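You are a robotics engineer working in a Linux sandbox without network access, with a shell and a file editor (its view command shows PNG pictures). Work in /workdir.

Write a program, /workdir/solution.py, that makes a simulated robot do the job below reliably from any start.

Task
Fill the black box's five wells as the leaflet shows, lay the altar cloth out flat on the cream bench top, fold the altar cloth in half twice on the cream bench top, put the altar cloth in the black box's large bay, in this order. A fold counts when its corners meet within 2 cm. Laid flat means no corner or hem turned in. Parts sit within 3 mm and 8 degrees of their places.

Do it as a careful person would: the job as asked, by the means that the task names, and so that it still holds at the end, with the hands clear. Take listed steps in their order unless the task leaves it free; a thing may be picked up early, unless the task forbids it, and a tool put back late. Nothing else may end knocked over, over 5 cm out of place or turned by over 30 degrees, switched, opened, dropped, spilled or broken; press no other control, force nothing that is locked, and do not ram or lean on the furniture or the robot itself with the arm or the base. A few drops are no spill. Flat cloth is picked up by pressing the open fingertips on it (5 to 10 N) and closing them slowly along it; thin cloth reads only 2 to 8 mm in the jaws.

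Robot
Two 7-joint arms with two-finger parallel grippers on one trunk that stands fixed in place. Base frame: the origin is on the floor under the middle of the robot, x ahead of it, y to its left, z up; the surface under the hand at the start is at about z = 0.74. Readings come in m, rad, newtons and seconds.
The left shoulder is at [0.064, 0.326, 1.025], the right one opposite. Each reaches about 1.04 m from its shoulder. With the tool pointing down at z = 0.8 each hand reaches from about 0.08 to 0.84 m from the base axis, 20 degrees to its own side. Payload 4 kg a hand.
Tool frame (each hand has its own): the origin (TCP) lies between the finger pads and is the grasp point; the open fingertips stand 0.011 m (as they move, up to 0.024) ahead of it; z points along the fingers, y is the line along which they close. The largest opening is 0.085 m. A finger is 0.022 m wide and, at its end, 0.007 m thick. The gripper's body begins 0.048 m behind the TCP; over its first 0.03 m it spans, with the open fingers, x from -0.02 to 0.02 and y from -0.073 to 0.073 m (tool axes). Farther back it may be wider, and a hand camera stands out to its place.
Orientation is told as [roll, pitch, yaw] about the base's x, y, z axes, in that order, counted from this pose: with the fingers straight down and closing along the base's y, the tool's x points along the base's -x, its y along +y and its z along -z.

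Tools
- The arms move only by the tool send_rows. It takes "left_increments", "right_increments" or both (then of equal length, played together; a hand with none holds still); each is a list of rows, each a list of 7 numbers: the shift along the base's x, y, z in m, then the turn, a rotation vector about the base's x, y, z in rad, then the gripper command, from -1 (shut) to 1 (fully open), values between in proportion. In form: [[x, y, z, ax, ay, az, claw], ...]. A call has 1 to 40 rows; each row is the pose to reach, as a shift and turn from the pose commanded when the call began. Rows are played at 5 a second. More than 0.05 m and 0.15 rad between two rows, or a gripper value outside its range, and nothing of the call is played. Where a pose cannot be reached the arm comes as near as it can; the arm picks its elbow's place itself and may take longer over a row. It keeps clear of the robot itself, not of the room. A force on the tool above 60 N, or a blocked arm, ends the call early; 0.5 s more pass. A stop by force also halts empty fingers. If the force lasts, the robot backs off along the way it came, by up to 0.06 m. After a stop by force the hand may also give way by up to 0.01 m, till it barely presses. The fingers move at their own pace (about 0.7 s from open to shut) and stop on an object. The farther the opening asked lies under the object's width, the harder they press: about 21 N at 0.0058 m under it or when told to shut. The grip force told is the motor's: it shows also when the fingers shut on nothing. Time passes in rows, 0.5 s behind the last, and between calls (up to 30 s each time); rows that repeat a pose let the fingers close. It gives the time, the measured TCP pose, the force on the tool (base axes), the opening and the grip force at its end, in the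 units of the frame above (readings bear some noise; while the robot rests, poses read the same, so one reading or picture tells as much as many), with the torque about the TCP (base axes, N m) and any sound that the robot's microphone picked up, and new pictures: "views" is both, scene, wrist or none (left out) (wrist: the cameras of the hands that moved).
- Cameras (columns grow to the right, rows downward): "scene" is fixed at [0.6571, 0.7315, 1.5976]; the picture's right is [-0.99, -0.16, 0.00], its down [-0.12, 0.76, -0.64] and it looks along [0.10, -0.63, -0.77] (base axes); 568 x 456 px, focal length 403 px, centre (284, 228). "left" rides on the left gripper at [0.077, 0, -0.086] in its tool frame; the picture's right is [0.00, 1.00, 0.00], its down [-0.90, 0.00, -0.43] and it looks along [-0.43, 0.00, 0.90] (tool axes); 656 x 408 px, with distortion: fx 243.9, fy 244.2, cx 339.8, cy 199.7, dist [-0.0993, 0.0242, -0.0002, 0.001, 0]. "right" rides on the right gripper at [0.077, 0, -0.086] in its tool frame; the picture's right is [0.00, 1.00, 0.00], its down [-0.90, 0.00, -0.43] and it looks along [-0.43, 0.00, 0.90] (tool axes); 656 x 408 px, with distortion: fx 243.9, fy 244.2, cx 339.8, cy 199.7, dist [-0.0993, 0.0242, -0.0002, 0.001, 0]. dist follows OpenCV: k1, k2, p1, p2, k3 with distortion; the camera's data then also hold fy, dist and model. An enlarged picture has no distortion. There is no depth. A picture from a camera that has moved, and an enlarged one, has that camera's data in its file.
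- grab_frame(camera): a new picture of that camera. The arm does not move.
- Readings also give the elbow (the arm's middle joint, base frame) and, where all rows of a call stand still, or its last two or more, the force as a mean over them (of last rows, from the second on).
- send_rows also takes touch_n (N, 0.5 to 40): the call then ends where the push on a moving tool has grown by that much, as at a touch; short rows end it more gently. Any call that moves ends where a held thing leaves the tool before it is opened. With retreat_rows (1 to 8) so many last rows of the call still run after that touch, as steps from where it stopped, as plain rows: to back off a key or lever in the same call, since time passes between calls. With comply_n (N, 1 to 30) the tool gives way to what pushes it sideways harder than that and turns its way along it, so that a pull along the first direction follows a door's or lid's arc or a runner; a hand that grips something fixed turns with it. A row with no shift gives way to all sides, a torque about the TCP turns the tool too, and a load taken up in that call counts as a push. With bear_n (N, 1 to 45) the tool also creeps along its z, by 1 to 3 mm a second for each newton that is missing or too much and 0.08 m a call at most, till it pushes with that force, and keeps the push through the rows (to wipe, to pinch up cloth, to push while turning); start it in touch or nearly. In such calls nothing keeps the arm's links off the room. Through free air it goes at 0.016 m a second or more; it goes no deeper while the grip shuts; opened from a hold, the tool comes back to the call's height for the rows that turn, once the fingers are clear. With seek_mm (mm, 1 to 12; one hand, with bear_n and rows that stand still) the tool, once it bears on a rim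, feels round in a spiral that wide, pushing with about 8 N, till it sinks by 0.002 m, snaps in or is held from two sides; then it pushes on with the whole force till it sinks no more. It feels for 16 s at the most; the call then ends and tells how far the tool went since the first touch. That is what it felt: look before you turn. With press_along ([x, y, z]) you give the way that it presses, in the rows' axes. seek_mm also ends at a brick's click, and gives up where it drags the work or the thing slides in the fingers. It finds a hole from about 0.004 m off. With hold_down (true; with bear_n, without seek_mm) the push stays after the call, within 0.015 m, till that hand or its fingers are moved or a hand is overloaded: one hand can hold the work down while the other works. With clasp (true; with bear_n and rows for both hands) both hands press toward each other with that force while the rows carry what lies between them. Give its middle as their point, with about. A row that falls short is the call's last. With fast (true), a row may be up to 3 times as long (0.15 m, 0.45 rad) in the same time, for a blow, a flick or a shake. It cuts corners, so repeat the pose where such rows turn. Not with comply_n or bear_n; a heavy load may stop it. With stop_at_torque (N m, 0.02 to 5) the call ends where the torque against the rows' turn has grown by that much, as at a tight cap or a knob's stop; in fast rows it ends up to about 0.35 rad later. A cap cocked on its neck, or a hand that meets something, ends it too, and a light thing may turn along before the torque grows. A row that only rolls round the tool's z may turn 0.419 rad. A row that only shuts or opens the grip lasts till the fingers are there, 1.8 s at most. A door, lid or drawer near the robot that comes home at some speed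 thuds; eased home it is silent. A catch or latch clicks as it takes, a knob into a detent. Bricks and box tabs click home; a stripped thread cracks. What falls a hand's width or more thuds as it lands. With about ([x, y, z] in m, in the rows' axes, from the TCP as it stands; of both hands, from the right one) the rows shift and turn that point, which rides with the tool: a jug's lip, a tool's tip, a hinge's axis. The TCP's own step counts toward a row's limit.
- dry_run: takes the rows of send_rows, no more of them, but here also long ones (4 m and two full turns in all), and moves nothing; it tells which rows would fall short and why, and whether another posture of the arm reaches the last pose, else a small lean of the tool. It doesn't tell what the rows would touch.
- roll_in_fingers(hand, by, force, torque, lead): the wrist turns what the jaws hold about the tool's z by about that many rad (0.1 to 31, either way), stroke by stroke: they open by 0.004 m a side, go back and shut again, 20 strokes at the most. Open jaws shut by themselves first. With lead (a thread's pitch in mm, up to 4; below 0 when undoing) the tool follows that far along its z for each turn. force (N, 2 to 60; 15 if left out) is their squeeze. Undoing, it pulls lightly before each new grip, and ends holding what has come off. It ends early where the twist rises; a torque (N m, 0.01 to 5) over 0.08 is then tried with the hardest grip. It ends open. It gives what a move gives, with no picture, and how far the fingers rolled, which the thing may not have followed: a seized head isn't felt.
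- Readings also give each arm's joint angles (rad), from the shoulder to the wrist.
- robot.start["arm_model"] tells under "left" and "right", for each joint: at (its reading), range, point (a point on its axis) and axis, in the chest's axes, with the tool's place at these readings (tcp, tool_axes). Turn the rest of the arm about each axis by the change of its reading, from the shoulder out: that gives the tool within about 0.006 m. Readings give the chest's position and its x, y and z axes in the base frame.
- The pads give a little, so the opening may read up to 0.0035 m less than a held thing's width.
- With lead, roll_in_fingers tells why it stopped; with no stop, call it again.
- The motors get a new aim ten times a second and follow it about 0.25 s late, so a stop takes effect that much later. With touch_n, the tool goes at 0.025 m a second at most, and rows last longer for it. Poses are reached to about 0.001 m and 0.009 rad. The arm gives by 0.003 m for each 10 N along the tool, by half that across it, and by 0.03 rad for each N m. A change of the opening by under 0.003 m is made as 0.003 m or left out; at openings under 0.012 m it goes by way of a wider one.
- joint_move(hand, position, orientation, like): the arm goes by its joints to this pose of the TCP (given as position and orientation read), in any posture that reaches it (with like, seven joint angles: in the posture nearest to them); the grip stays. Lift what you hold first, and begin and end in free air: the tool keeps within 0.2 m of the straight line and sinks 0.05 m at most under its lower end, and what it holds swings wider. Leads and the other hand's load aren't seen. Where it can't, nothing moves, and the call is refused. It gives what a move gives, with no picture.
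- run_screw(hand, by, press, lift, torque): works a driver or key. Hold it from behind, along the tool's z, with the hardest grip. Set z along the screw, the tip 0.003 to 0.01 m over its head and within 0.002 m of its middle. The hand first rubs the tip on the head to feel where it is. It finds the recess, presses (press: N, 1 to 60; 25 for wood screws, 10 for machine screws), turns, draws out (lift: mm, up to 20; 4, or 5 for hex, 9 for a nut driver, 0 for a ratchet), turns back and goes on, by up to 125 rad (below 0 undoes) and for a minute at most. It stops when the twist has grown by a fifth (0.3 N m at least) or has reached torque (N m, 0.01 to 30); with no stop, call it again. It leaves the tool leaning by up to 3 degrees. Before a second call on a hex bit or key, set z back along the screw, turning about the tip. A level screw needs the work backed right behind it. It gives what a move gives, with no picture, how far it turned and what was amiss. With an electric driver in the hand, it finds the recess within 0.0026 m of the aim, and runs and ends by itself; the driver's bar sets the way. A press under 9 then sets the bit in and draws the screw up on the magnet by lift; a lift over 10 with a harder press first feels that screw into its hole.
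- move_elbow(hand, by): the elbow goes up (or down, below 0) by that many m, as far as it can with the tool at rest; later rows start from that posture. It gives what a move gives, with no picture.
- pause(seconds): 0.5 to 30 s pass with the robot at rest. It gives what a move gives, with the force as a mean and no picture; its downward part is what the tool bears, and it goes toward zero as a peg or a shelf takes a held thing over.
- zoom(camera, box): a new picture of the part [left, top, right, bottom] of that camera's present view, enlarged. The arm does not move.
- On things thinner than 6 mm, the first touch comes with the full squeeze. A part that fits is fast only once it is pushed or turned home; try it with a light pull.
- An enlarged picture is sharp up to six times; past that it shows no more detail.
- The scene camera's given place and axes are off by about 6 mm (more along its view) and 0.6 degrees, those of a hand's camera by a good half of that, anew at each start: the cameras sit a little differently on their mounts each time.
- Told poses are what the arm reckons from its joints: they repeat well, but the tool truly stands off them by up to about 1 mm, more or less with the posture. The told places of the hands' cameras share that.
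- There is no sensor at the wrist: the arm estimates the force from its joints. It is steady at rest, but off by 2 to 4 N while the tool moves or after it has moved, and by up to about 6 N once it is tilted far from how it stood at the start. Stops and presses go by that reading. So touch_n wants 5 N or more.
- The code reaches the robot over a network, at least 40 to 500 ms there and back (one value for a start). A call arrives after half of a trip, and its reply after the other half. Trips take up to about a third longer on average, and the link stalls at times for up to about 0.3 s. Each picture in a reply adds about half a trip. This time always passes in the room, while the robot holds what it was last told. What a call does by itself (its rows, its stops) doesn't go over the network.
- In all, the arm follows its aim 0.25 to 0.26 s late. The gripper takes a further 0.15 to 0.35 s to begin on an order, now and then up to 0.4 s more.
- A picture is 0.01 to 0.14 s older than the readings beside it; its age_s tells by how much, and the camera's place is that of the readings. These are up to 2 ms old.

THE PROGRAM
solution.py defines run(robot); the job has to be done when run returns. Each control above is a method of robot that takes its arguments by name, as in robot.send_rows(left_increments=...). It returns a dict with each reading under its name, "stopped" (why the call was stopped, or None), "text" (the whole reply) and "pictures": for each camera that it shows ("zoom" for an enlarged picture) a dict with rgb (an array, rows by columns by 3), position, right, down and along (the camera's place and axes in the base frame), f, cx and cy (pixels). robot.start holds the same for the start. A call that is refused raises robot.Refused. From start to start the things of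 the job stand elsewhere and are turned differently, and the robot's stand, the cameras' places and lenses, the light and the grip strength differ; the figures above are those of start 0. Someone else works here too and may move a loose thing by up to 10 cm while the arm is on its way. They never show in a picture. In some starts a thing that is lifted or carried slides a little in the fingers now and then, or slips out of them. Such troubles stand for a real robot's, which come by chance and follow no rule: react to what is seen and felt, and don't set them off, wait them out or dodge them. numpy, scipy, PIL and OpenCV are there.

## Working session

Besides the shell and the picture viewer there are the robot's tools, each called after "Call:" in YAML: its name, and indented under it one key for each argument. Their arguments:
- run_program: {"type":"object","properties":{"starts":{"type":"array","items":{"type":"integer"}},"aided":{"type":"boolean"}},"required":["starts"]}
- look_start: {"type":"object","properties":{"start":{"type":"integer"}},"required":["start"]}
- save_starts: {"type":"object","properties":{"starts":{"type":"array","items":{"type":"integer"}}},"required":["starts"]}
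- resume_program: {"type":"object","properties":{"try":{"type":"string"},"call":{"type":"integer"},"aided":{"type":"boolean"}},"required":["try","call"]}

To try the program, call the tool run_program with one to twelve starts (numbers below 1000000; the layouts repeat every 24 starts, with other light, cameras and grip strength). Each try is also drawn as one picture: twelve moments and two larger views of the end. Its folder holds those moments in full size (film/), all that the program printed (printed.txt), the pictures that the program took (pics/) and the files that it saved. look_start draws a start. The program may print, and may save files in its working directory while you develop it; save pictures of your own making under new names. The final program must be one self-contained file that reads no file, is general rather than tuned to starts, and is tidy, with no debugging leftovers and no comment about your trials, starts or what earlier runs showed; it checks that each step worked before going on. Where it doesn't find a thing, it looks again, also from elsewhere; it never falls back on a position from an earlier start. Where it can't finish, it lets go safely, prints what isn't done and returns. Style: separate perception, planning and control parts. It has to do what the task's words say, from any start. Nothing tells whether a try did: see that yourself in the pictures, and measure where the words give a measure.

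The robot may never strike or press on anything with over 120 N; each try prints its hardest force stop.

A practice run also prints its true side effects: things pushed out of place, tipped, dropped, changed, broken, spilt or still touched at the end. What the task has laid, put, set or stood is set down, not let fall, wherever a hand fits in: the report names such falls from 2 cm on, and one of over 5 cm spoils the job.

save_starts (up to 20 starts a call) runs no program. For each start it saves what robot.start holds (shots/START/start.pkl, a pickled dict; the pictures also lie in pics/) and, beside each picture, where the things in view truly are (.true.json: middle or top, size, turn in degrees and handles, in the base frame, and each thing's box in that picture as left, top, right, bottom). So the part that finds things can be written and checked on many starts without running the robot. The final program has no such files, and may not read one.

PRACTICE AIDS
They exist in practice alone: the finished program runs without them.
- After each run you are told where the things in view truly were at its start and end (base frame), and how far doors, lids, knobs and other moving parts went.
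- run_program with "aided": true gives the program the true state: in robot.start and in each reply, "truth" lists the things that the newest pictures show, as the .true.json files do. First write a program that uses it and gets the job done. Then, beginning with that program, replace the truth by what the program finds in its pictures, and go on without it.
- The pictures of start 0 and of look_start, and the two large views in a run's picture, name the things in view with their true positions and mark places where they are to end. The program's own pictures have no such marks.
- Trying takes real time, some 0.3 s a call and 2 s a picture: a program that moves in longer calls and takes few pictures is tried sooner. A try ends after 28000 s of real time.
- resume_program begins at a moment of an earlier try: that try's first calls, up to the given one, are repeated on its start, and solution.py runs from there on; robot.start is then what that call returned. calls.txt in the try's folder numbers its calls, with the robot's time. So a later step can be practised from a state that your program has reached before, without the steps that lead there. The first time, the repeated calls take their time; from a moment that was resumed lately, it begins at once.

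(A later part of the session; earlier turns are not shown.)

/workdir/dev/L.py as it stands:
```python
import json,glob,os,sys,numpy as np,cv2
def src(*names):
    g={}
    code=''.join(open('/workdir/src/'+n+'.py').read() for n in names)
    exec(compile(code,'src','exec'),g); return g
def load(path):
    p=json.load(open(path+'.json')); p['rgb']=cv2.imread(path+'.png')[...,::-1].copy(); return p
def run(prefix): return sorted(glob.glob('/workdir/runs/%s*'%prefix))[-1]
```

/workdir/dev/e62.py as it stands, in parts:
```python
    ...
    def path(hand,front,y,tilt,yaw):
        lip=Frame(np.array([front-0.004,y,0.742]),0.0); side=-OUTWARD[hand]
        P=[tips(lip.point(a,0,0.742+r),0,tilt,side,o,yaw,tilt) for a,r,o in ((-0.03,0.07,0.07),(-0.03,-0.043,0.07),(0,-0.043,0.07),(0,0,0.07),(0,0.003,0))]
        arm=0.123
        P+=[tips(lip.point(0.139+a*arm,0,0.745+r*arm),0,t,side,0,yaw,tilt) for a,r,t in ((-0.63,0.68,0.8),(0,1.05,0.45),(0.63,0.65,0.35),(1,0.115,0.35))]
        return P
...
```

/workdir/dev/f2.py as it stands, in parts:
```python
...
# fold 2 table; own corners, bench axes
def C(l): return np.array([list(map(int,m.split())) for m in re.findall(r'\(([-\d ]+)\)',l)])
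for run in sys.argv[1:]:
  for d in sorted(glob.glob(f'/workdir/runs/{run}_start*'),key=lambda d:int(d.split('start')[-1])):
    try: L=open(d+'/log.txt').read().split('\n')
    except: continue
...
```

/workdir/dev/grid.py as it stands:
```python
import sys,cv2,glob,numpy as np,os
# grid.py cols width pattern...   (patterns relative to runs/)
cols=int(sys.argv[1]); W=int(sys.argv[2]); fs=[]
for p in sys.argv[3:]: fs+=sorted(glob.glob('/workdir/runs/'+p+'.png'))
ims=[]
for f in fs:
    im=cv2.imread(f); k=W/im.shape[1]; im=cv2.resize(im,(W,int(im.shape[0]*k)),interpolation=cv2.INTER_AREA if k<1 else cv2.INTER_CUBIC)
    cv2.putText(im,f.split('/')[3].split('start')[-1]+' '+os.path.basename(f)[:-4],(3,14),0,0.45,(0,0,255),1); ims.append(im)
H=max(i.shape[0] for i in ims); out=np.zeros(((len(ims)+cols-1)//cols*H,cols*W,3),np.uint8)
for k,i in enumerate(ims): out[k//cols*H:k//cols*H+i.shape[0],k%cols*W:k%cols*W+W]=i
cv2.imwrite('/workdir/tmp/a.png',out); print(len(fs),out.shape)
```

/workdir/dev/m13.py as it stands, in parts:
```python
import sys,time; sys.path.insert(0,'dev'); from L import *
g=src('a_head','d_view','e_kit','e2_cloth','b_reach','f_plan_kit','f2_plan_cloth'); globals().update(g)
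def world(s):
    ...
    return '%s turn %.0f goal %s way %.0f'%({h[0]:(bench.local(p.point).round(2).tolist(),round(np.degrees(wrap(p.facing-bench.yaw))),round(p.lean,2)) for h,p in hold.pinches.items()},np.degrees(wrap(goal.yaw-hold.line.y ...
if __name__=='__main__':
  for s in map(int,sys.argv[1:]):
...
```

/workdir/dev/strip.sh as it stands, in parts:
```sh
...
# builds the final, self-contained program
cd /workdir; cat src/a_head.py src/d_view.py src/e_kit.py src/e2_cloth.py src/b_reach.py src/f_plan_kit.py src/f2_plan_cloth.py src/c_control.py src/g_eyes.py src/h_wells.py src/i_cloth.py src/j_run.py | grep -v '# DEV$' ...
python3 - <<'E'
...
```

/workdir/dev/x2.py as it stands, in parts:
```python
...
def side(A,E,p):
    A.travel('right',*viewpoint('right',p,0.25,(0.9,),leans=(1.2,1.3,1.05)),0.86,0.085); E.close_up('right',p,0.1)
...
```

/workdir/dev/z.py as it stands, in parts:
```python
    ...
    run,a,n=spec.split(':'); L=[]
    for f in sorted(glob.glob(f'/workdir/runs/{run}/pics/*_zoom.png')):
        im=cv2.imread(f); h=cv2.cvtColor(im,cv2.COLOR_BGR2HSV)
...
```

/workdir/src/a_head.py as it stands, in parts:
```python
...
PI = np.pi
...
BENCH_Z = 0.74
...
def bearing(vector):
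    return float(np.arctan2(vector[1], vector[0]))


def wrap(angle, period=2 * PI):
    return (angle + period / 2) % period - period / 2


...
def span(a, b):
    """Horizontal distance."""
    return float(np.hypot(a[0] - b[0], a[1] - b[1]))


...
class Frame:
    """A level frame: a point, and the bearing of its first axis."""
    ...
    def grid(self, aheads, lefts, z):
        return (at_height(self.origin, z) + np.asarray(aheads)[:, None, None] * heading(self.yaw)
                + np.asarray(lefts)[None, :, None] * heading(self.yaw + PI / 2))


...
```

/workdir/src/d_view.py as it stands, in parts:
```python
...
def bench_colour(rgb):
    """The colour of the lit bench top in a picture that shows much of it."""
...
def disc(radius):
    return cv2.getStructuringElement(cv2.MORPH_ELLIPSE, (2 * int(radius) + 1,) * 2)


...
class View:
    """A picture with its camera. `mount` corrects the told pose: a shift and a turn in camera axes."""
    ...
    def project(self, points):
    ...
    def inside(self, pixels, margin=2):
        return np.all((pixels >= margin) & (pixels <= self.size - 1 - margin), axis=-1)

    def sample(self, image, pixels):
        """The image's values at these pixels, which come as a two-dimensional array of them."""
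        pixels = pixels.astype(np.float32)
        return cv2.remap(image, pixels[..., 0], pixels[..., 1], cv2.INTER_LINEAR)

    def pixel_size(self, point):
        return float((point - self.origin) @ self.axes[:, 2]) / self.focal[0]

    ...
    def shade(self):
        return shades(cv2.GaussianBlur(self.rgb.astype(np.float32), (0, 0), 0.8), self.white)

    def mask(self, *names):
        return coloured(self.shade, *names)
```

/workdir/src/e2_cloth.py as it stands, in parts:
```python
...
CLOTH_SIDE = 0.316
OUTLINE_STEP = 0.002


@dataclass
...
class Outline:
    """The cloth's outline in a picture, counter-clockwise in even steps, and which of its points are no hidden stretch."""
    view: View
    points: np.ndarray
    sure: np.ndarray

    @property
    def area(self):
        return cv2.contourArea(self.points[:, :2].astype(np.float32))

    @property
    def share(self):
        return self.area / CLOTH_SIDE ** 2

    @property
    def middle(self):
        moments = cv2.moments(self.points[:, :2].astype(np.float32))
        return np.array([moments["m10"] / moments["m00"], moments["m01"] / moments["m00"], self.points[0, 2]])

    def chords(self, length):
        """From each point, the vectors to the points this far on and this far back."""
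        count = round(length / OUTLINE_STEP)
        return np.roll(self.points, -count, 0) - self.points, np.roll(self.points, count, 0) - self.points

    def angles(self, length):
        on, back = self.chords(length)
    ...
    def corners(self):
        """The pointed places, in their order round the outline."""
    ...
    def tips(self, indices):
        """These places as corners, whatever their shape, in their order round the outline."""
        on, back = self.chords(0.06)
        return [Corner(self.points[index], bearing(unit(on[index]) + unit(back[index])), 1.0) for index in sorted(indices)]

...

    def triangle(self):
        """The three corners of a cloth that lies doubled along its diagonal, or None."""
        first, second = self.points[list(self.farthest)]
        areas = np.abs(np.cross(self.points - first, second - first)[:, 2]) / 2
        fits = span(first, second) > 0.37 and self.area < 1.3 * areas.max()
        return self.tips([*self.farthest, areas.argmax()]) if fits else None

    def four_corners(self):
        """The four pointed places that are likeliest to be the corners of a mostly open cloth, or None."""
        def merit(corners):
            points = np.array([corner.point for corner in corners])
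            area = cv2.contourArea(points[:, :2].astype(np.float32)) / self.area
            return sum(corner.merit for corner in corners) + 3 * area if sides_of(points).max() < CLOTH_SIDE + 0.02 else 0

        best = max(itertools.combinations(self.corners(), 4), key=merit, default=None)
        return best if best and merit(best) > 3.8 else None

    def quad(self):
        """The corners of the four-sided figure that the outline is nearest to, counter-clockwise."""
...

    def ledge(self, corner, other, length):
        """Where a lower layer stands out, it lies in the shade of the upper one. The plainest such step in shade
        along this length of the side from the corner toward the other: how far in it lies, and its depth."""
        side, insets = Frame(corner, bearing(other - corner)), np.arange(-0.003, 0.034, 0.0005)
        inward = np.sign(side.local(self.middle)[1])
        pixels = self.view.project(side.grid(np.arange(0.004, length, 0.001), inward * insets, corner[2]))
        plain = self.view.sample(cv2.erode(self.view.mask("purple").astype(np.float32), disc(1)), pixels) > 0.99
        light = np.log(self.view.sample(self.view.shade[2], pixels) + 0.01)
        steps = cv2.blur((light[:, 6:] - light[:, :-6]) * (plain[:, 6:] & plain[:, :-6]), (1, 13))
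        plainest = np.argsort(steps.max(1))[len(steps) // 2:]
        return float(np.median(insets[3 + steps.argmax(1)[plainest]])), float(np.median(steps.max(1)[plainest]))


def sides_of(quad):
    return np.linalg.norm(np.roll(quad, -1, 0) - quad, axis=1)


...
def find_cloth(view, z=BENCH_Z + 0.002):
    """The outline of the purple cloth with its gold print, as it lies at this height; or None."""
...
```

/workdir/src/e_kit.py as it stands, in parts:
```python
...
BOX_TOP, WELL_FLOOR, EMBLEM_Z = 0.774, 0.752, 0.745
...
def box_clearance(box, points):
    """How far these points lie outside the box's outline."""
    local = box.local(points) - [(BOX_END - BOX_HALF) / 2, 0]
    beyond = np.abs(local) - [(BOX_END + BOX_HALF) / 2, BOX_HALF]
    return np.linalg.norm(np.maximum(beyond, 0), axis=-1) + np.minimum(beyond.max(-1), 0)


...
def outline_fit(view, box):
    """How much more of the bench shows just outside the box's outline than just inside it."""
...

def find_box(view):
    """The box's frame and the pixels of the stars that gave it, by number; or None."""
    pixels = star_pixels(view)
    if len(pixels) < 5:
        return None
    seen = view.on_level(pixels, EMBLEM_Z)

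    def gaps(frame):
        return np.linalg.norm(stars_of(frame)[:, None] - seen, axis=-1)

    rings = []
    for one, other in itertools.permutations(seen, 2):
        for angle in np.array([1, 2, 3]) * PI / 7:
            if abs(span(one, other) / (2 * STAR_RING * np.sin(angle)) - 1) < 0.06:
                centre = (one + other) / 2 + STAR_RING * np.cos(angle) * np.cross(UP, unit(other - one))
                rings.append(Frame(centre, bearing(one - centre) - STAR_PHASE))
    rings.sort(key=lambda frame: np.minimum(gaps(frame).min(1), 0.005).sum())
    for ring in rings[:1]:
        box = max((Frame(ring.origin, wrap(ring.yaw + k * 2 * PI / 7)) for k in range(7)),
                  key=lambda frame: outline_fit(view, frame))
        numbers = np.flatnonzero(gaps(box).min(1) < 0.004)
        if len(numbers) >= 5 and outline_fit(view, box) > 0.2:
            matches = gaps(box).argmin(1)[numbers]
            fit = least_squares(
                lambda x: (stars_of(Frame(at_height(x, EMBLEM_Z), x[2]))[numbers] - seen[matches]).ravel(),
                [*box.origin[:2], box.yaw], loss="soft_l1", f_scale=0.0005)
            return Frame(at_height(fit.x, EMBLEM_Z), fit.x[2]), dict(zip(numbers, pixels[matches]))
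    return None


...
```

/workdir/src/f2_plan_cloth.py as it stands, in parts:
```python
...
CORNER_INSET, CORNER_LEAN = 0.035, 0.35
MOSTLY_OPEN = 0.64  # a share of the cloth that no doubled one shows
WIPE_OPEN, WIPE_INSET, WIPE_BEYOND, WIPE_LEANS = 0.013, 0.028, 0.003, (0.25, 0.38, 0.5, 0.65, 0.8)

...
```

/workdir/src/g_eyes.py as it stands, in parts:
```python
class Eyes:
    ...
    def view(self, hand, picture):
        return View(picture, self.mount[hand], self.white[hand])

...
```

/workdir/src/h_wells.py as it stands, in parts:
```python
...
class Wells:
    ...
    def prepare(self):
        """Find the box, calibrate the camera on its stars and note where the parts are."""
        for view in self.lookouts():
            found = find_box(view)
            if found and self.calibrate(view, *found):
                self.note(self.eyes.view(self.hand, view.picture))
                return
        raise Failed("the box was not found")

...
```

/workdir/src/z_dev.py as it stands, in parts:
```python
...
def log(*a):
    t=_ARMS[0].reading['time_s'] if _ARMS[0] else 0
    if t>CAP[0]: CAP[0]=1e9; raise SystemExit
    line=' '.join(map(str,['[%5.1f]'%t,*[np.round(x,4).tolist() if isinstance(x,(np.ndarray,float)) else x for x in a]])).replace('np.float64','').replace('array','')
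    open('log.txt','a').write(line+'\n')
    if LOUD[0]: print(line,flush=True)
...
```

```bash
cd /workdir && cat src/d_view.py; cat dev/m22.py | head -40
```

```text
# ======================================================================================
# Perception: pictures and cameras
# ======================================================================================

# Colours as bounds on (log red/green, log blue/green, brightness), all relative to the bench top.
COLOURS = {
    "bench": ((-0.07, 0.07), (-0.09, 0.09), (0.55, 9)),
    "ground": ((-0.09, 0.12), (-0.16, 0.14), (0.3, 9)),
    "dark": ((-0.3, 0.3), (-0.2, 0.45), (0, 0.4)),
    "cap": ((-0.3, 0.15), (0.04, 0.4), (0, 0.42)),
    "red": ((0.55, 9), (-0.5, 0.5), (0.12, 9)),
    "yellow": ((-0.2, 0.26), (-9, -0.62), (0.18, 9)),
    "green": ((-9, -0.14), (-0.6, 0.1), (0.12, 9)),
    "cork": ((0.16, 0.5), (-1.2, -0.34), (0.18, 9)),
    "pink": ((0.09, 0.5), (-0.04, 0.3), (0.25, 9)),
    "blue": ((-9, -0.03), (0.42, 9), (0.15, 9)),
    "print": ((0.1, 0.9), (-9, 9), (0.12, 9)),
    "purple": ((0.12, 0.9), (0.4, 9), (0.12, 9)),
}


def bench_colour(rgb):
    """The colour of the lit bench top in a picture that shows much of it."""
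    rgb = np.asarray(rgb)[::4, ::4].reshape(-1, 3).astype(float)
    red, green, blue = rgb.T
    pale = rgb[(blue > 0.6 * red) & (blue < 0.99 * red) & (green > 0.8 * red) & (green > 90)]
    if len(pale) < 200:
        return np.array([215.0, 205.0, 180.0])
    return np.median(pale[pale[:, 1] >= np.percentile(pale[:, 1], 55)], axis=0)


def shades(rgb, white):
    logs = np.log((rgb.astype(np.float32) + 4) / (white + 4).astype(np.float32))
    return logs[..., 0] - logs[..., 1], logs[..., 2] - logs[..., 1], np.exp(logs.max(-1))


def coloured(shade, *names):
    return np.any([np.all([(low < part) & (part < high) for part, (low, high) in zip(shade, COLOURS[name])], 0)
                   for name in names], 0)


def disc(radius):
    return cv2.getStructuringElement(cv2.MORPH_ELLIPSE, (2 * int(radius) + 1,) * 2)


def tidied(mask, specks, holes):
    """The mask without specks and holes up to these radii."""
    mask = cv2.morphologyEx(mask.astype(np.uint8), cv2.MORPH_OPEN, disc(specks))
    return cv2.morphologyEx(mask, cv2.MORPH_CLOSE, disc(holes)) > 0


def blobs(mask, least=1):
    """The mask's connected pieces as arrays of (column, row), the largest first."""
    count, labels, stats, _ = cv2.connectedComponentsWithStats(mask.astype(np.uint8))
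    pieces = []
    for label in sorted(range(1, count), key=lambda k: -stats[k, 4]):
        left, top, width, height, area = stats[label]
        if area >= least:
            pieces.append(np.argwhere(labels[top:top + height, left:left + width] == label)[:, ::-1] + [left, top])
    return pieces


class View:
    """A picture with its camera. `mount` corrects the told pose: a shift and a turn in camera axes."""

    def __init__(self, picture, mount=np.zeros(6), white=None):
        self.picture, self.white = picture, white
        self.rgb = np.asarray(picture["rgb"])
        told = Rotation.from_matrix(np.column_stack([picture[k] for k in ("right", "down", "along")])).as_matrix()
        self.origin = np.array(picture["position"], float) + told @ mount[:3]
        self.axes = told @ turn(mount[3:])
        self.focal = np.array([picture["f"], picture.get("fy", picture["f"])], float)
        self.centre = np.array([picture["cx"], picture["cy"]], float) - 0.5
        self.dist = np.array(picture.get("dist", np.zeros(5)), float)
        self.size = np.array(self.rgb.shape[1::-1])

    def project(self, points):
        local = (np.asarray(points, float) - self.origin) @ self.axes
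        flat = local[..., :2] / np.maximum(local[..., 2:], 1e-3)
        x, y = flat[..., 0], flat[..., 1]
        k1, k2, p1, p2, k3 = self.dist
        r2 = np.minimum(x * x + y * y, 4.0)
        gain = 1 + r2 * (k1 + r2 * (k2 + r2 * k3))
        bent = np.stack([x * gain + 2 * p1 * x * y + p2 * (r2 + 2 * x * x),
                         y * gain + 2 * p2 * x * y + p1 * (r2 + 2 * y * y)], -1)
        return bent * self.focal + self.centre

    def rays(self, pixels):
        pixels = np.asarray(pixels, float)
        bent = ((pixels - self.centre) / self.focal).reshape(-1, 1, 2)
        flat = cv2.undistortPointsIter(bent, np.eye(3), self.dist, None, None, (cv2.TERM_CRITERIA_COUNT, 20, 0))
        rays = np.c_[flat[:, 0], np.ones(len(flat))] @ self.axes.T
        return (rays / np.linalg.norm(rays, axis=1, keepdims=True)).reshape(*pixels.shape[:-1], 3)

    def on_level(self, pixels, z):
        """Where the pixels' rays meet the level plane at height z."""
        rays = self.rays(pixels)
        return self.origin + rays * (z - self.origin[2]) / np.minimum(rays[..., 2:], -1e-3)

    def inside(self, pixels, margin=2):
        return np.all((pixels >= margin) & (pixels <= self.size - 1 - margin), axis=-1)

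    def sample(self, image, pixels):
        """The image's values at these pixels, which come as a two-dimensional array of them."""
        pixels = pixels.astype(np.float32)
        return cv2.remap(image, pixels[..., 0], pixels[..., 1], cv2.INTER_LINEAR)

    def pixel_size(self, point):
        return float((point - self.origin) @ self.axes[:, 2]) / self.focal[0]

    def shade(self):
        return shades(cv2.GaussianBlur(self.rgb.astype(np.float32), (0, 0), 0.8), self.white)

    def mask(self, *names):
        return coloured(self.shade, *names)
from m13 import *
for s in map(int,sys.argv[1:]):
    bench,box,c=world(s); out=[]
    for usual in (True,False):
        L=Layout(bench,box,'right',usual); row=''
        for left in np.arange(-0.12,0.3,0.015):
            sq=footprint(Frame(bench.point(SPREAD.border+SPREAD.lead,left,BENCH_Z),bench.yaw),SPREAD)
            row+='.' if not L.is_free(sq,gap=0.03) else '#' if L.foldable(sq,ROOMY) and L.slide_flat(sq,TIGHT) else '!' if L.foldable(sq,ROOMY) else '+' if L.slide_flat(sq,TIGHT) else '-'
        out.append(row)
    print('%2d'%s,*out)
```

```bash
cd /workdir/dev && cat > m31.py <<'E'
from L import *
g=src('a_head','d_view','e_kit'); globals().update(g)
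for f in ['100_start10/pics/186_right','100_start10/pics/192_right','100_start10/pics/194_right']:
    p=load('/workdir/runs/'+f); w=bench_colour(load('/workdir/runs/100_start10/pics/179_right')['rgb'])
    v=View(p,np.array([-0.0009, -0.0002, 0.0007, -0.0075, 0.0023, 0.0017]),w)
    print([round(outline_fit(v,Frame(np.array([0.7429,-0.3093,0.745]),-1.53+k*2*PI/7)),2) for k in range(7)])
E
python3 m31.py; cd ..; python3 dev/grid.py 2 656 '100_start10/pics/186_right' '100_start0/pics/2[01]?_right'
```

```text
[np.float32(0.16), np.float32(0.18), np.float32(0.07), np.float32(-0.04), np.float32(-0.16), np.float32(-0.07), np.float32(0.33)]
[np.float32(0.29), np.float32(-0.03), np.float32(-0.03), np.float32(0.13), np.float32(0.26), np.float32(-0.17), np.float32(-0.12)]
[np.float32(0.12), np.float32(0.13), np.float32(0.01), np.float32(0.1), np.float32(0.02), np.float32(-0.14), np.float32(-0.2)]
4 (816, 1312, 3)
```

View /workdir/tmp/a.png

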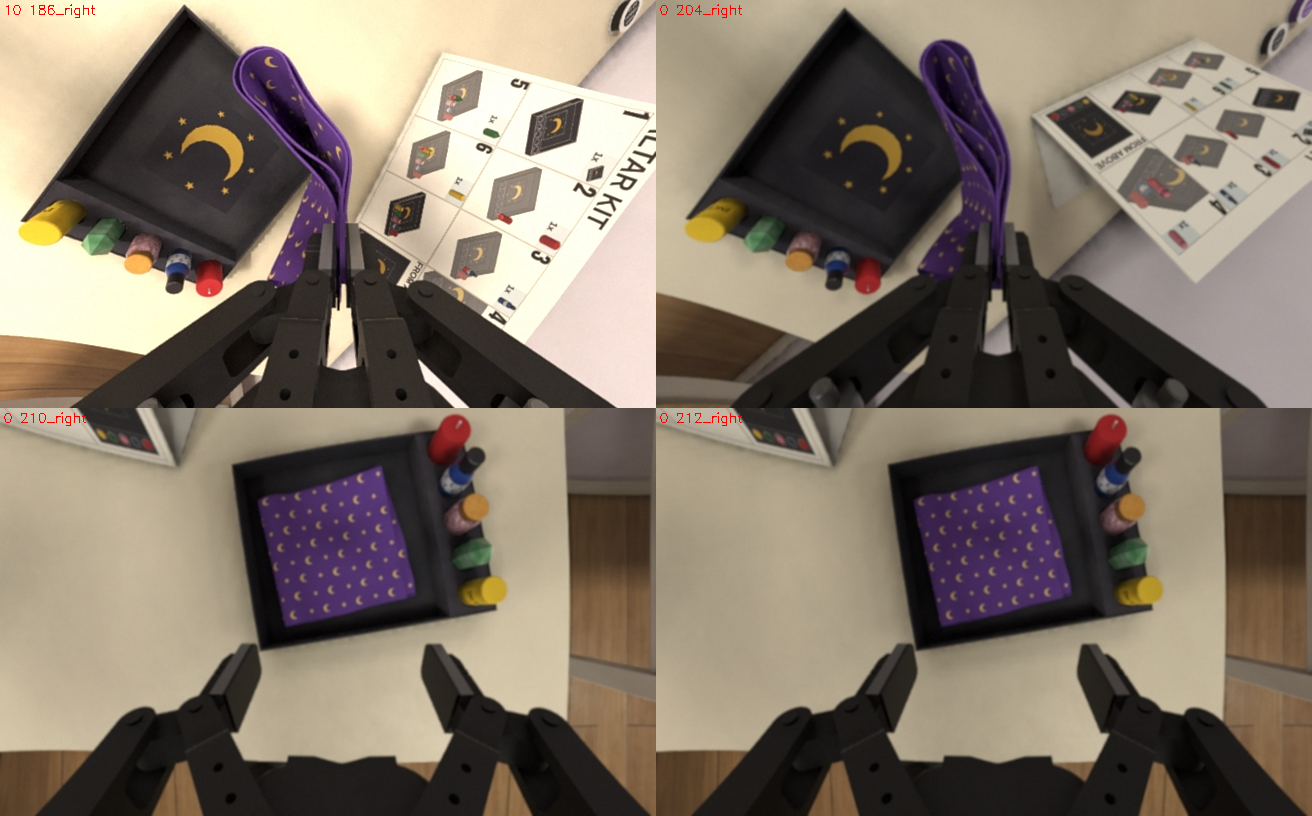

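```bash
cd /workdir/dev && cat > m31.py <<'E'
from L import *
import re
from multiprocessing import Pool
g=src('a_head','d_view','e_kit'); globals().update(g)
def fit2(view,box,kind):
    points = box.grid(np.arange(-0.14, 0.2, 0.01), np.arange(-0.14, 0.145, 0.01), BOX_TOP - 0.015)
    pixels, clearance = view.project(points), box_clearance(box, points)
    s=view.shade
    m=view.mask('bench') if kind==0 else (np.abs(s[0])<0.2)&(np.abs(s[1])<0.3)&(s[2]>0.55) if kind==1 else ~(s[2]<0.45)
    pale, shown = view.sample(m.astype(np.float32), pixels), view.inside(pixels)
    outer, inner = pale[shown & (clearance > 0.008) & (clearance < 0.03)], pale[shown & (clearance < -0.008)]
    return outer.mean() - 5 * inner.mean() if len(outer) > 20 and len(inner) > 100 else -1.0
def one(d):
    out=[]; w=bench_colour(load(d+'/pics/000_right')['rgb']); ref=None
    for f in sorted(glob.glob(d+'/pics/*_right.png'))[1:]:
        p=load(f[:-4])
        if ref is None: w=bench_colour(p['rgb'])
        v=View(p,np.zeros(6),w)
        g['outline_fit']=lambda a,b:1.0
        r=find_box(v)
        if not r: continue
        b=r[0]
        if ref is None: ref=max((b.yaw+k*2*PI/7 for k in range(7)),key=lambda y:fit2(v,Frame(b.origin,y),0))
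        ys=sorted((b.yaw+k*2*PI/7 for k in range(7)),key=lambda y:abs(wrap(y-ref)))
        row=[]
        for kind in (0,1):
            F=[fit2(v,Frame(b.origin,y),kind) for y in ys]; row+=[F[0],F[0]-max(F[1:])]
        out.append((f[14:],*row))
    return out
R=sum(Pool(8).map(one,glob.glob('/workdir/runs/100_*')+glob.glob('/workdir/runs/099_*')),[])
A=np.array([r[1:] for r in R]); print(len(R)); print(np.percentile(A,[0,1,5,25,50],axis=0).round(2))
for k in (1,3):
    for i in np.argsort(A[:,k])[:6]: print(R[i][0],A[i].round(2))
E
nproc; python3 m31.py
```

```text
2
579
[[-0.11 -0.24 -0.14 -0.19]
 [ 0.36 -0.03  0.36 -0.04]
 [ 0.44  0.11  0.44  0.1 ]
 [ 0.66  0.31  0.65  0.31]
 [ 0.74  0.58  0.74  0.58]]
099_start20/pics/196_right.png [-0.11 -0.24 -0.14 -0.19]
099_start3/pics/168_right.png [ 0.49 -0.12  0.48 -0.11]
099_start3/pics/100_right.png [ 0.53 -0.1   0.5  -0.12]
099_start6/pics/084_right.png [ 0.36 -0.06  0.3  -0.13]
099_start14/pics/255_right.png [ 0.43 -0.03  0.43 -0.03]
099_start14/pics/144_right.png [ 0.42 -0.03  0.42 -0.03]
099_start20/pics/196_right.png [-0.11 -0.24 -0.14 -0.19]
099_start6/pics/084_right.png [ 0.36 -0.06  0.3  -0.13]
099_start3/pics/100_right.png [ 0.53 -0.1   0.5  -0.12]
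099_start3/pics/168_right.png [ 0.49 -0.12  0.48 -0.11]
100_start19/pics/098_right.png [ 0.64 -0.03  0.61 -0.06]
100_start10/pics/070_right.png [ 0.44  0.01  0.41 -0.04]
```

```bash
cd /workdir/dev && cat > m32.py <<'E'
from L import *
import re
g=src('a_head','d_view','e_kit','e2_cloth'); g['log']=lambda *a:None; globals().update(g)
def samples(runs):
    for d in sum((sorted(glob.glob(f'/workdir/runs/{r}_start*')) for r in runs),[]):
        if not os.path.exists(d+'/log.txt'): continue
        L=open(d+'/log.txt').read().split('\n'); calls=[l.split() for l in open(d+'/calls.txt') if l[0].isdigit()]
        zooms=[float(c[1]) for c in calls if c[3]=='zoom']; fs=sorted(glob.glob(d+'/pics/*_zoom.png'))
        zooms=zooms[-len(fs):]
        for i,l in enumerate(L):
            if 'neat?' in l:
                t=float(l[1:l.index(']')]); k=int(np.argmin(np.abs(np.array(zooms)-t)))
                yield d.split('/')[-1],fs[k][:-4],L[i-1]
def inner(o):
    q=o.quad(); v=o.view; side=Frame(q[0],bearing(q[1]-q[0])); s=sides_of(q)
    pts=side.grid(np.arange(0,s[0],0.001),np.arange(0,s[1],0.001),q[0,2]); px=v.project(pts)
    plain=(v.sample(cv2.erode(v.mask('purple').astype(np.float32),disc(0.0015/v.pixel_size(q[0])+1)),px)>0.99).astype(np.float32)
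    light=np.log(v.sample(v.shade[2],px)+0.01)
    return light,plain
if __name__=='__main__':
    import pickle; out=[]
    for name,f,l in samples(sys.argv[1:]):
        p=load(f); n=int(os.path.basename(f)[:3]); big=sorted(glob.glob(os.path.dirname(f)+'/%03d_*.png'%(n-1)))
        w=bench_colour(cv2.imread(big[0])[...,::-1]) if big else bench_colour(p['rgb'])
        o=find_cloth(View(p,np.zeros(6),w),BENCH_Z+0.006)
        if o: out.append((name[:3]+'/'+name[9:]+' '+os.path.basename(f)[:3],*inner(o)))
    pickle.dump(out,open('/workdir/tmp/inner.pkl','wb')); print(len(out))
E
python3 m32.py 092 098 099 100
cat > m33.py <<'E'
import pickle,cv2,numpy as np
out=pickle.load(open('/workdir/tmp/inner.pkl','rb')); ims=[]; R=[]
for name,light,plain in out:
    if light.shape[0]>light.shape[1]: light,plain=light.T.copy(),plain.T.copy()
    mean=lambda a,s: cv2.GaussianBlur(a*plain,(0,0),s)/(cv2.GaussianBlur(plain,(0,0),s)+1e-3)
    dark=(mean(light,5)-mean(light,1.2))*plain
    m=24; core=dark[m:-m,m:-m]
    R.append((np.sort(core.ravel())[-150] if core.size>200 else 9,name,dark))
R.sort(key=lambda r:-r[0])
print(' '.join('%s=%.3f'%(n,s) for s,n,_ in R))
W=np.zeros((6*180,1600),np.uint8); x=y=0
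for s,n,d in R:
    im=np.clip(128-d*1000,0,255).astype(np.uint8)[:178]; cv2.putText(im,n+' %.3f'%s,(2,12),0,0.4,255,1)
    if x+im.shape[1]>1600: x=0;y+=180
    if y>=W.shape[0]: break
    W[y:y+im.shape[0],x:x+im.shape[1]]=im; x+=im.shape[1]+4
cv2.imwrite('/workdir/tmp/a.png',W)
E
python3 m33.py
```

```text
67
098/9 238=0.195 098/9 214=0.167 100/21 180=0.156 100/2 187=0.134 092/3 159=0.086 100/22 169=0.075 099/11 162=0.045 099/6 164=0.039 100/12 141=0.038 099/20 150=0.037 099/4 197=0.032 099/1 165=0.031 099/22 307=0.031 098/9 194=0.030 099/9 162=0.029 099/6 188=0.029 099/4 169=0.029 099/18 184=0.028 099/11 186=0.026 099/3 184=0.025 099/9 187=0.025 099/20 174=0.024 099/6 216=0.023 100/5 144=0.022 099/18 160=0.022 099/22 284=0.022 100/12 162=0.021 100/0 183=0.021 099/7 190=0.021 099/1 198=0.020 099/9 214=0.020 099/11 213=0.020 099/20 202=0.020 100/10 164=0.019 100/13 201=0.019 100/22 213=0.019 100/22 190=0.018 099/4 224=0.018 100/5 169=0.018 099/18 211=0.018 099/1 225=0.018 100/13 177=0.018 100/19 143=0.018 100/2 211=0.017 099/7 217=0.017 100/19 189=0.017 100/19 164=0.016 100/10 193=0.016 100/5 198=0.016 100/12 187=0.015 100/14 203=0.015 100/0 161=0.015 100/15 203=0.015 100/21 159=0.014 100/0 211=0.014 099/3 211=0.014 100/21 204=0.013 100/15 179=0.013 100/14 179=0.013 099/7 166=0.012 100/2 166=0.012 100/15 158=0.012 099/17 176=0.011 099/3 160=0.011 100/13 156=0.011 100/10 143=0.011 100/14 158=0.010
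```

View /workdir/tmp/a.png

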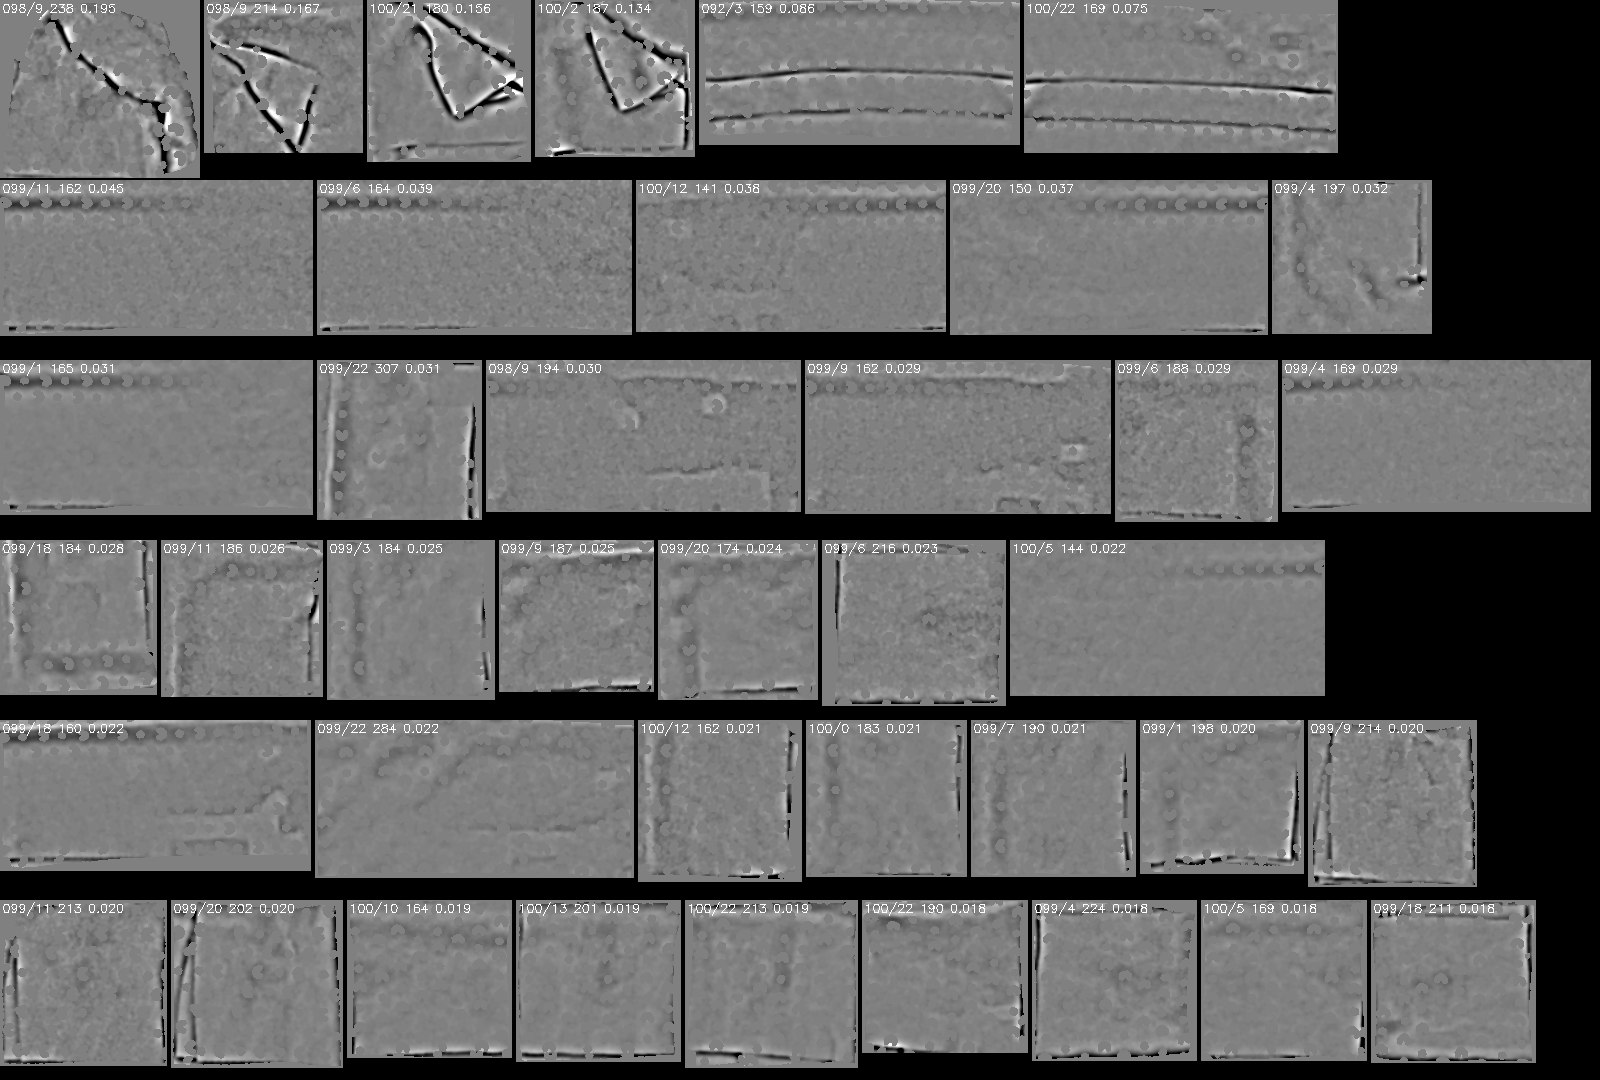

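```bash
cd /workdir && cp -r src tmp/src_bak_2345 && python3 - <<'E'
import re
def sub(f,a,b,n=1):
    s=open(f).read(); assert s.count(a)>=1,(f,a); assert n==0 or s.count(a)==n,(f,a,s.count(a)); open(f,'w').write(s.replace(a,b))
# box prior
sub('src/e_kit.py','''def find_box(view):
    """The box's frame and the pixels of the stars that gave it, by number; or None."""''','''def find_box(view, before=None):
    """The box's frame and the pixels of the stars that gave it, by number; or None.
    The ring of stars fits seven ways round: the outline decides, and in doubt the way that the box stood before."""''')
sub('src/e_kit.py','''    rings = []
    for one''','''    def merit(frame):
        return outline_fit(view, frame) + 0.4 * bool(before and abs(wrap(frame.yaw - before.yaw)) < PI / 7)

    rings = []
    for one''')
sub('src/e_kit.py','''for k in range(7)),
                  key=lambda frame: outline_fit(view, frame))''','''for k in range(7)), key=merit)''')
sub('src/e_kit.py','and outline_fit(view, box) > 0.2:','and merit(box) > 0.2:')
sub('src/h_wells.py','''        found = find_box(view)
        if found:
            self.box and''','''        found = find_box(view, self.box)
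        if found:
            self.box and''')
# four corners fallback
sub('src/e2_cloth.py','''    def triangle(self):
        """The three corners of a cloth that lies doubled along its diagonal, or None."""
        first, second = self.points[list(self.farthest)]
        areas = np.abs(np.cross(self.points - first, second - first)[:, 2]) / 2
        fits = span(first, second) > 0.37 and self.area < 1.3 * areas.max()
        return self.tips([*self.farthest, areas.argmax()]) if fits else None
''','''    @property
    def triangles(self):
        """The signed area that each point makes with the two that lie farthest apart."""
        first, second = self.points[list(self.farthest)]
        return np.cross(self.points - first, second - first)[:, 2] / 2

    def triangle(self):
        """The three corners of a cloth that lies doubled along its diagonal, or None."""
        areas = np.abs(self.triangles)
        fits = span(*self.points[list(self.farthest)]) > 0.37 and self.area < 1.3 * areas.max()
        return self.tips([*self.farthest, areas.argmax()]) if fits else None
''')
sub('src/e2_cloth.py','''        return best if best and merit(best) > 3.8 else None
''','''        if best and merit(best) > 3.8:
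            return best
        return self.tips([*self.farthest, self.triangles.argmax(), self.triangles.argmin()]) if self.share > MOSTLY_OPEN else None
''')
sub('src/f2_plan_cloth.py','MOSTLY_OPEN = 0.64  # a share of the cloth that no doubled one shows\n','')
sub('src/e2_cloth.py','OUTLINE_STEP = 0.002\n','OUTLINE_STEP = 0.002\nMOSTLY_OPEN = 0.64  # a share of the cloth that no doubled one shows\n')
# seams
sub('src/e2_cloth.py','''    def ledge(self, corner, other, length):''','''    def lighting(self, points):
        """How brightly the cloth is lit at this grid of points, and which of them are free of its print."""
        pixels = self.view.project(points)
        plain = self.view.sample(cv2.erode(self.view.mask("purple").astype(np.float32), disc(2)), pixels) > 0.99
        return np.log(self.view.sample(self.view.shade[2], pixels) + 0.01), plain

    def seam(self, quad, corners):
        """How dark the darkest lines on the cloth are near these corners. A flap that has fallen back casts such lines."""
        points = Frame(quad[0], bearing(quad[1] - quad[0])).grid(*(np.arange(0, side, 0.001) for side in sides_of(quad)[:2]), quad[0, 2])
        light, plain = self.lighting(points)
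        wide, narrow = (cv2.GaussianBlur(light * plain, (0, 0), size) / (cv2.GaussianBlur(np.float32(plain), (0, 0), size) + 1e-4)
                        for size in (5, 1.2))
        near = np.linalg.norm(points[:, :, None] - quad[corners], axis=-1).min(-1) < 0.1
        return float(np.sort(((wide - narrow) * plain * near)[28:-28, 28:-28], axis=None)[-60])

    def ledge(self, corner, other, length):''')
sub('src/e2_cloth.py','''        pixels = self.view.project(side.grid(np.arange(0.004, length, 0.001), inward * insets, corner[2]))
        plain = self.view.sample(cv2.erode(self.view.mask("purple").astype(np.float32), disc(1)), pixels) > 0.99
        light = np.log(self.view.sample(self.view.shade[2], pixels) + 0.01)
''','''        light, plain = self.lighting(side.grid(np.arange(0.004, length, 0.001), inward * insets, corner[2]))
''')
E
cd dev; cat > m34.py <<'E'
from m32 import *
R=[]
for name,f,l in samples(sys.argv[1:]):
    p=load(f); n=int(os.path.basename(f)[:3]); big=sorted(glob.glob(os.path.dirname(f)+'/%03d_*.png'%(n-1)))
    w=bench_colour(cv2.imread(big[0])[...,::-1]) if big else bench_colour(p['rgb'])
    o=find_cloth(View(p,np.zeros(6),w),BENCH_Z+0.006); q=o.quad()
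    c=np.array([list(map(int,m.split())) for m in re.findall(r'\(([-\d ]+)\)',l)])/1000; gaps=list(map(int,l.split(')')[-1].split()))
    c=c[np.argsort(c[:,2])]; half=sides_of(q).max()>0.25
    ks=sorted({int(np.argmin([span(a,b) for a in q])) for b in (c[:2] if half else c[:1])})
    led=[[o.ledge(q[k],q[k-by],L) for by in (1,3)] for k in ks for L in (0.05,0.11)]
    G=[np.hypot(*(i*(d>0.09) for i,d in pair)) for pair in led]
    R.append((o.seam(q,ks),'%s/%s %d %s true%d led%d'%(name[:3],name[9:],n,'H' if half else 'Q',sorted(gaps)[1] if half else max(gaps),1000*max(G))))
for r in sorted(R,reverse=True): print('%.3f %s'%r,end=' | ')
E
python3 m34.py 092 098 099 100
```

```text
0.186 098/9 214 Q true140 led0 | 0.139 100/21 180 Q true26 led20 | 0.103 100/2 187 Q true17 led9 | 0.097 100/22 169 H true76 led3 | 0.089 092/3 159 H true63 led0 | 0.027 099/9 162 H true11 led0 | 0.026 099/18 160 H true18 led12 | 0.026 098/9 238 Q true193 led0 | 0.025 098/9 194 H true10 led0 | 0.021 100/12 141 H true13 led4 | 0.020 099/6 164 H true13 led8 | 0.020 099/22 284 H true16 led0 | 0.015 099/18 184 Q true20 led12 | 0.015 100/19 143 H true12 led0 | 0.014 100/2 166 H true22 led4 | 0.014 099/11 162 H true15 led9 | 0.014 099/9 187 Q true18 led11 | 0.014 099/11 186 Q true18 led14 | 0.013 099/17 176 H true14 led0 | 0.013 099/20 150 H true12 led7 | 0.013 099/4 169 H true14 led6 | 0.013 099/6 188 Q true12 led7 | 0.013 099/1 165 H true15 led9 | 0.012 100/10 143 H true12 led4 | 0.012 100/21 159 H true27 led0 | 0.012 099/7 166 H true12 led0 | 0.012 100/13 156 H true12 led3 | 0.012 099/3 160 H true11 led0 | 0.012 100/19 164 Q true13 led0 | 0.012 100/0 183 Q true11 led8 | 0.012 100/5 144 H true12 led0 | 0.012 099/7 190 Q true13 led9 | 0.012 099/20 174 Q true20 led13 | 0.012 100/15 158 H true12 led3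 | 0.011 100/0 161 H true11 led0 | 0.011 099/1 198 Q true21 led15 | 0.011 099/22 307 Q true19 led13 | 0.011 100/12 187 Q true17 led13 | 0.011 099/7 217 Q true13 led16 | 0.011 099/11 213 Q true20 led16 | 0.010 099/4 224 Q true16 led8 | 0.010 100/22 213 Q true100 led16 | 0.010 100/14 158 H true11 led0 | 0.010 100/0 211 Q true16 led15 | 0.010 099/3 184 Q true14 led9 | 0.010 099/6 216 Q true16 led17 | 0.010 100/19 189 Q true14 led5 | 0.010 100/21 204 Q true28 led6 | 0.010 099/3 211 Q true14 led13 | 0.010 099/9 214 Q true23 led12 | 0.009 099/20 202 Q true26 led15 | 0.009 100/12 162 Q true16 led12 | 0.009 100/14 179 Q true11 led6 | 0.009 100/15 179 Q true15 led0 | 0.009 100/13 201 Q true13 led9 | 0.009 100/13 177 Q true10 led3 | 0.009 100/10 164 Q true15 led5 | 0.009 099/4 197 Q true12 led12 | 0.008 100/5 169 Q true14 led5 | 0.008 100/15 203 Q true10 led6 | 0.008 100/5 198 Q true15 led9 | 0.008 100/2 211 Q true23 led19 | 0.008 099/1 225 Q true29 led27 | 0.008 100/10 193 Q true12 led15 | 0.007 099/18 211 Q true23 led10 | 0.007 100/22 190 Q true84 led7 | 0.006 100/14 203 Q true12 led10 | 
```

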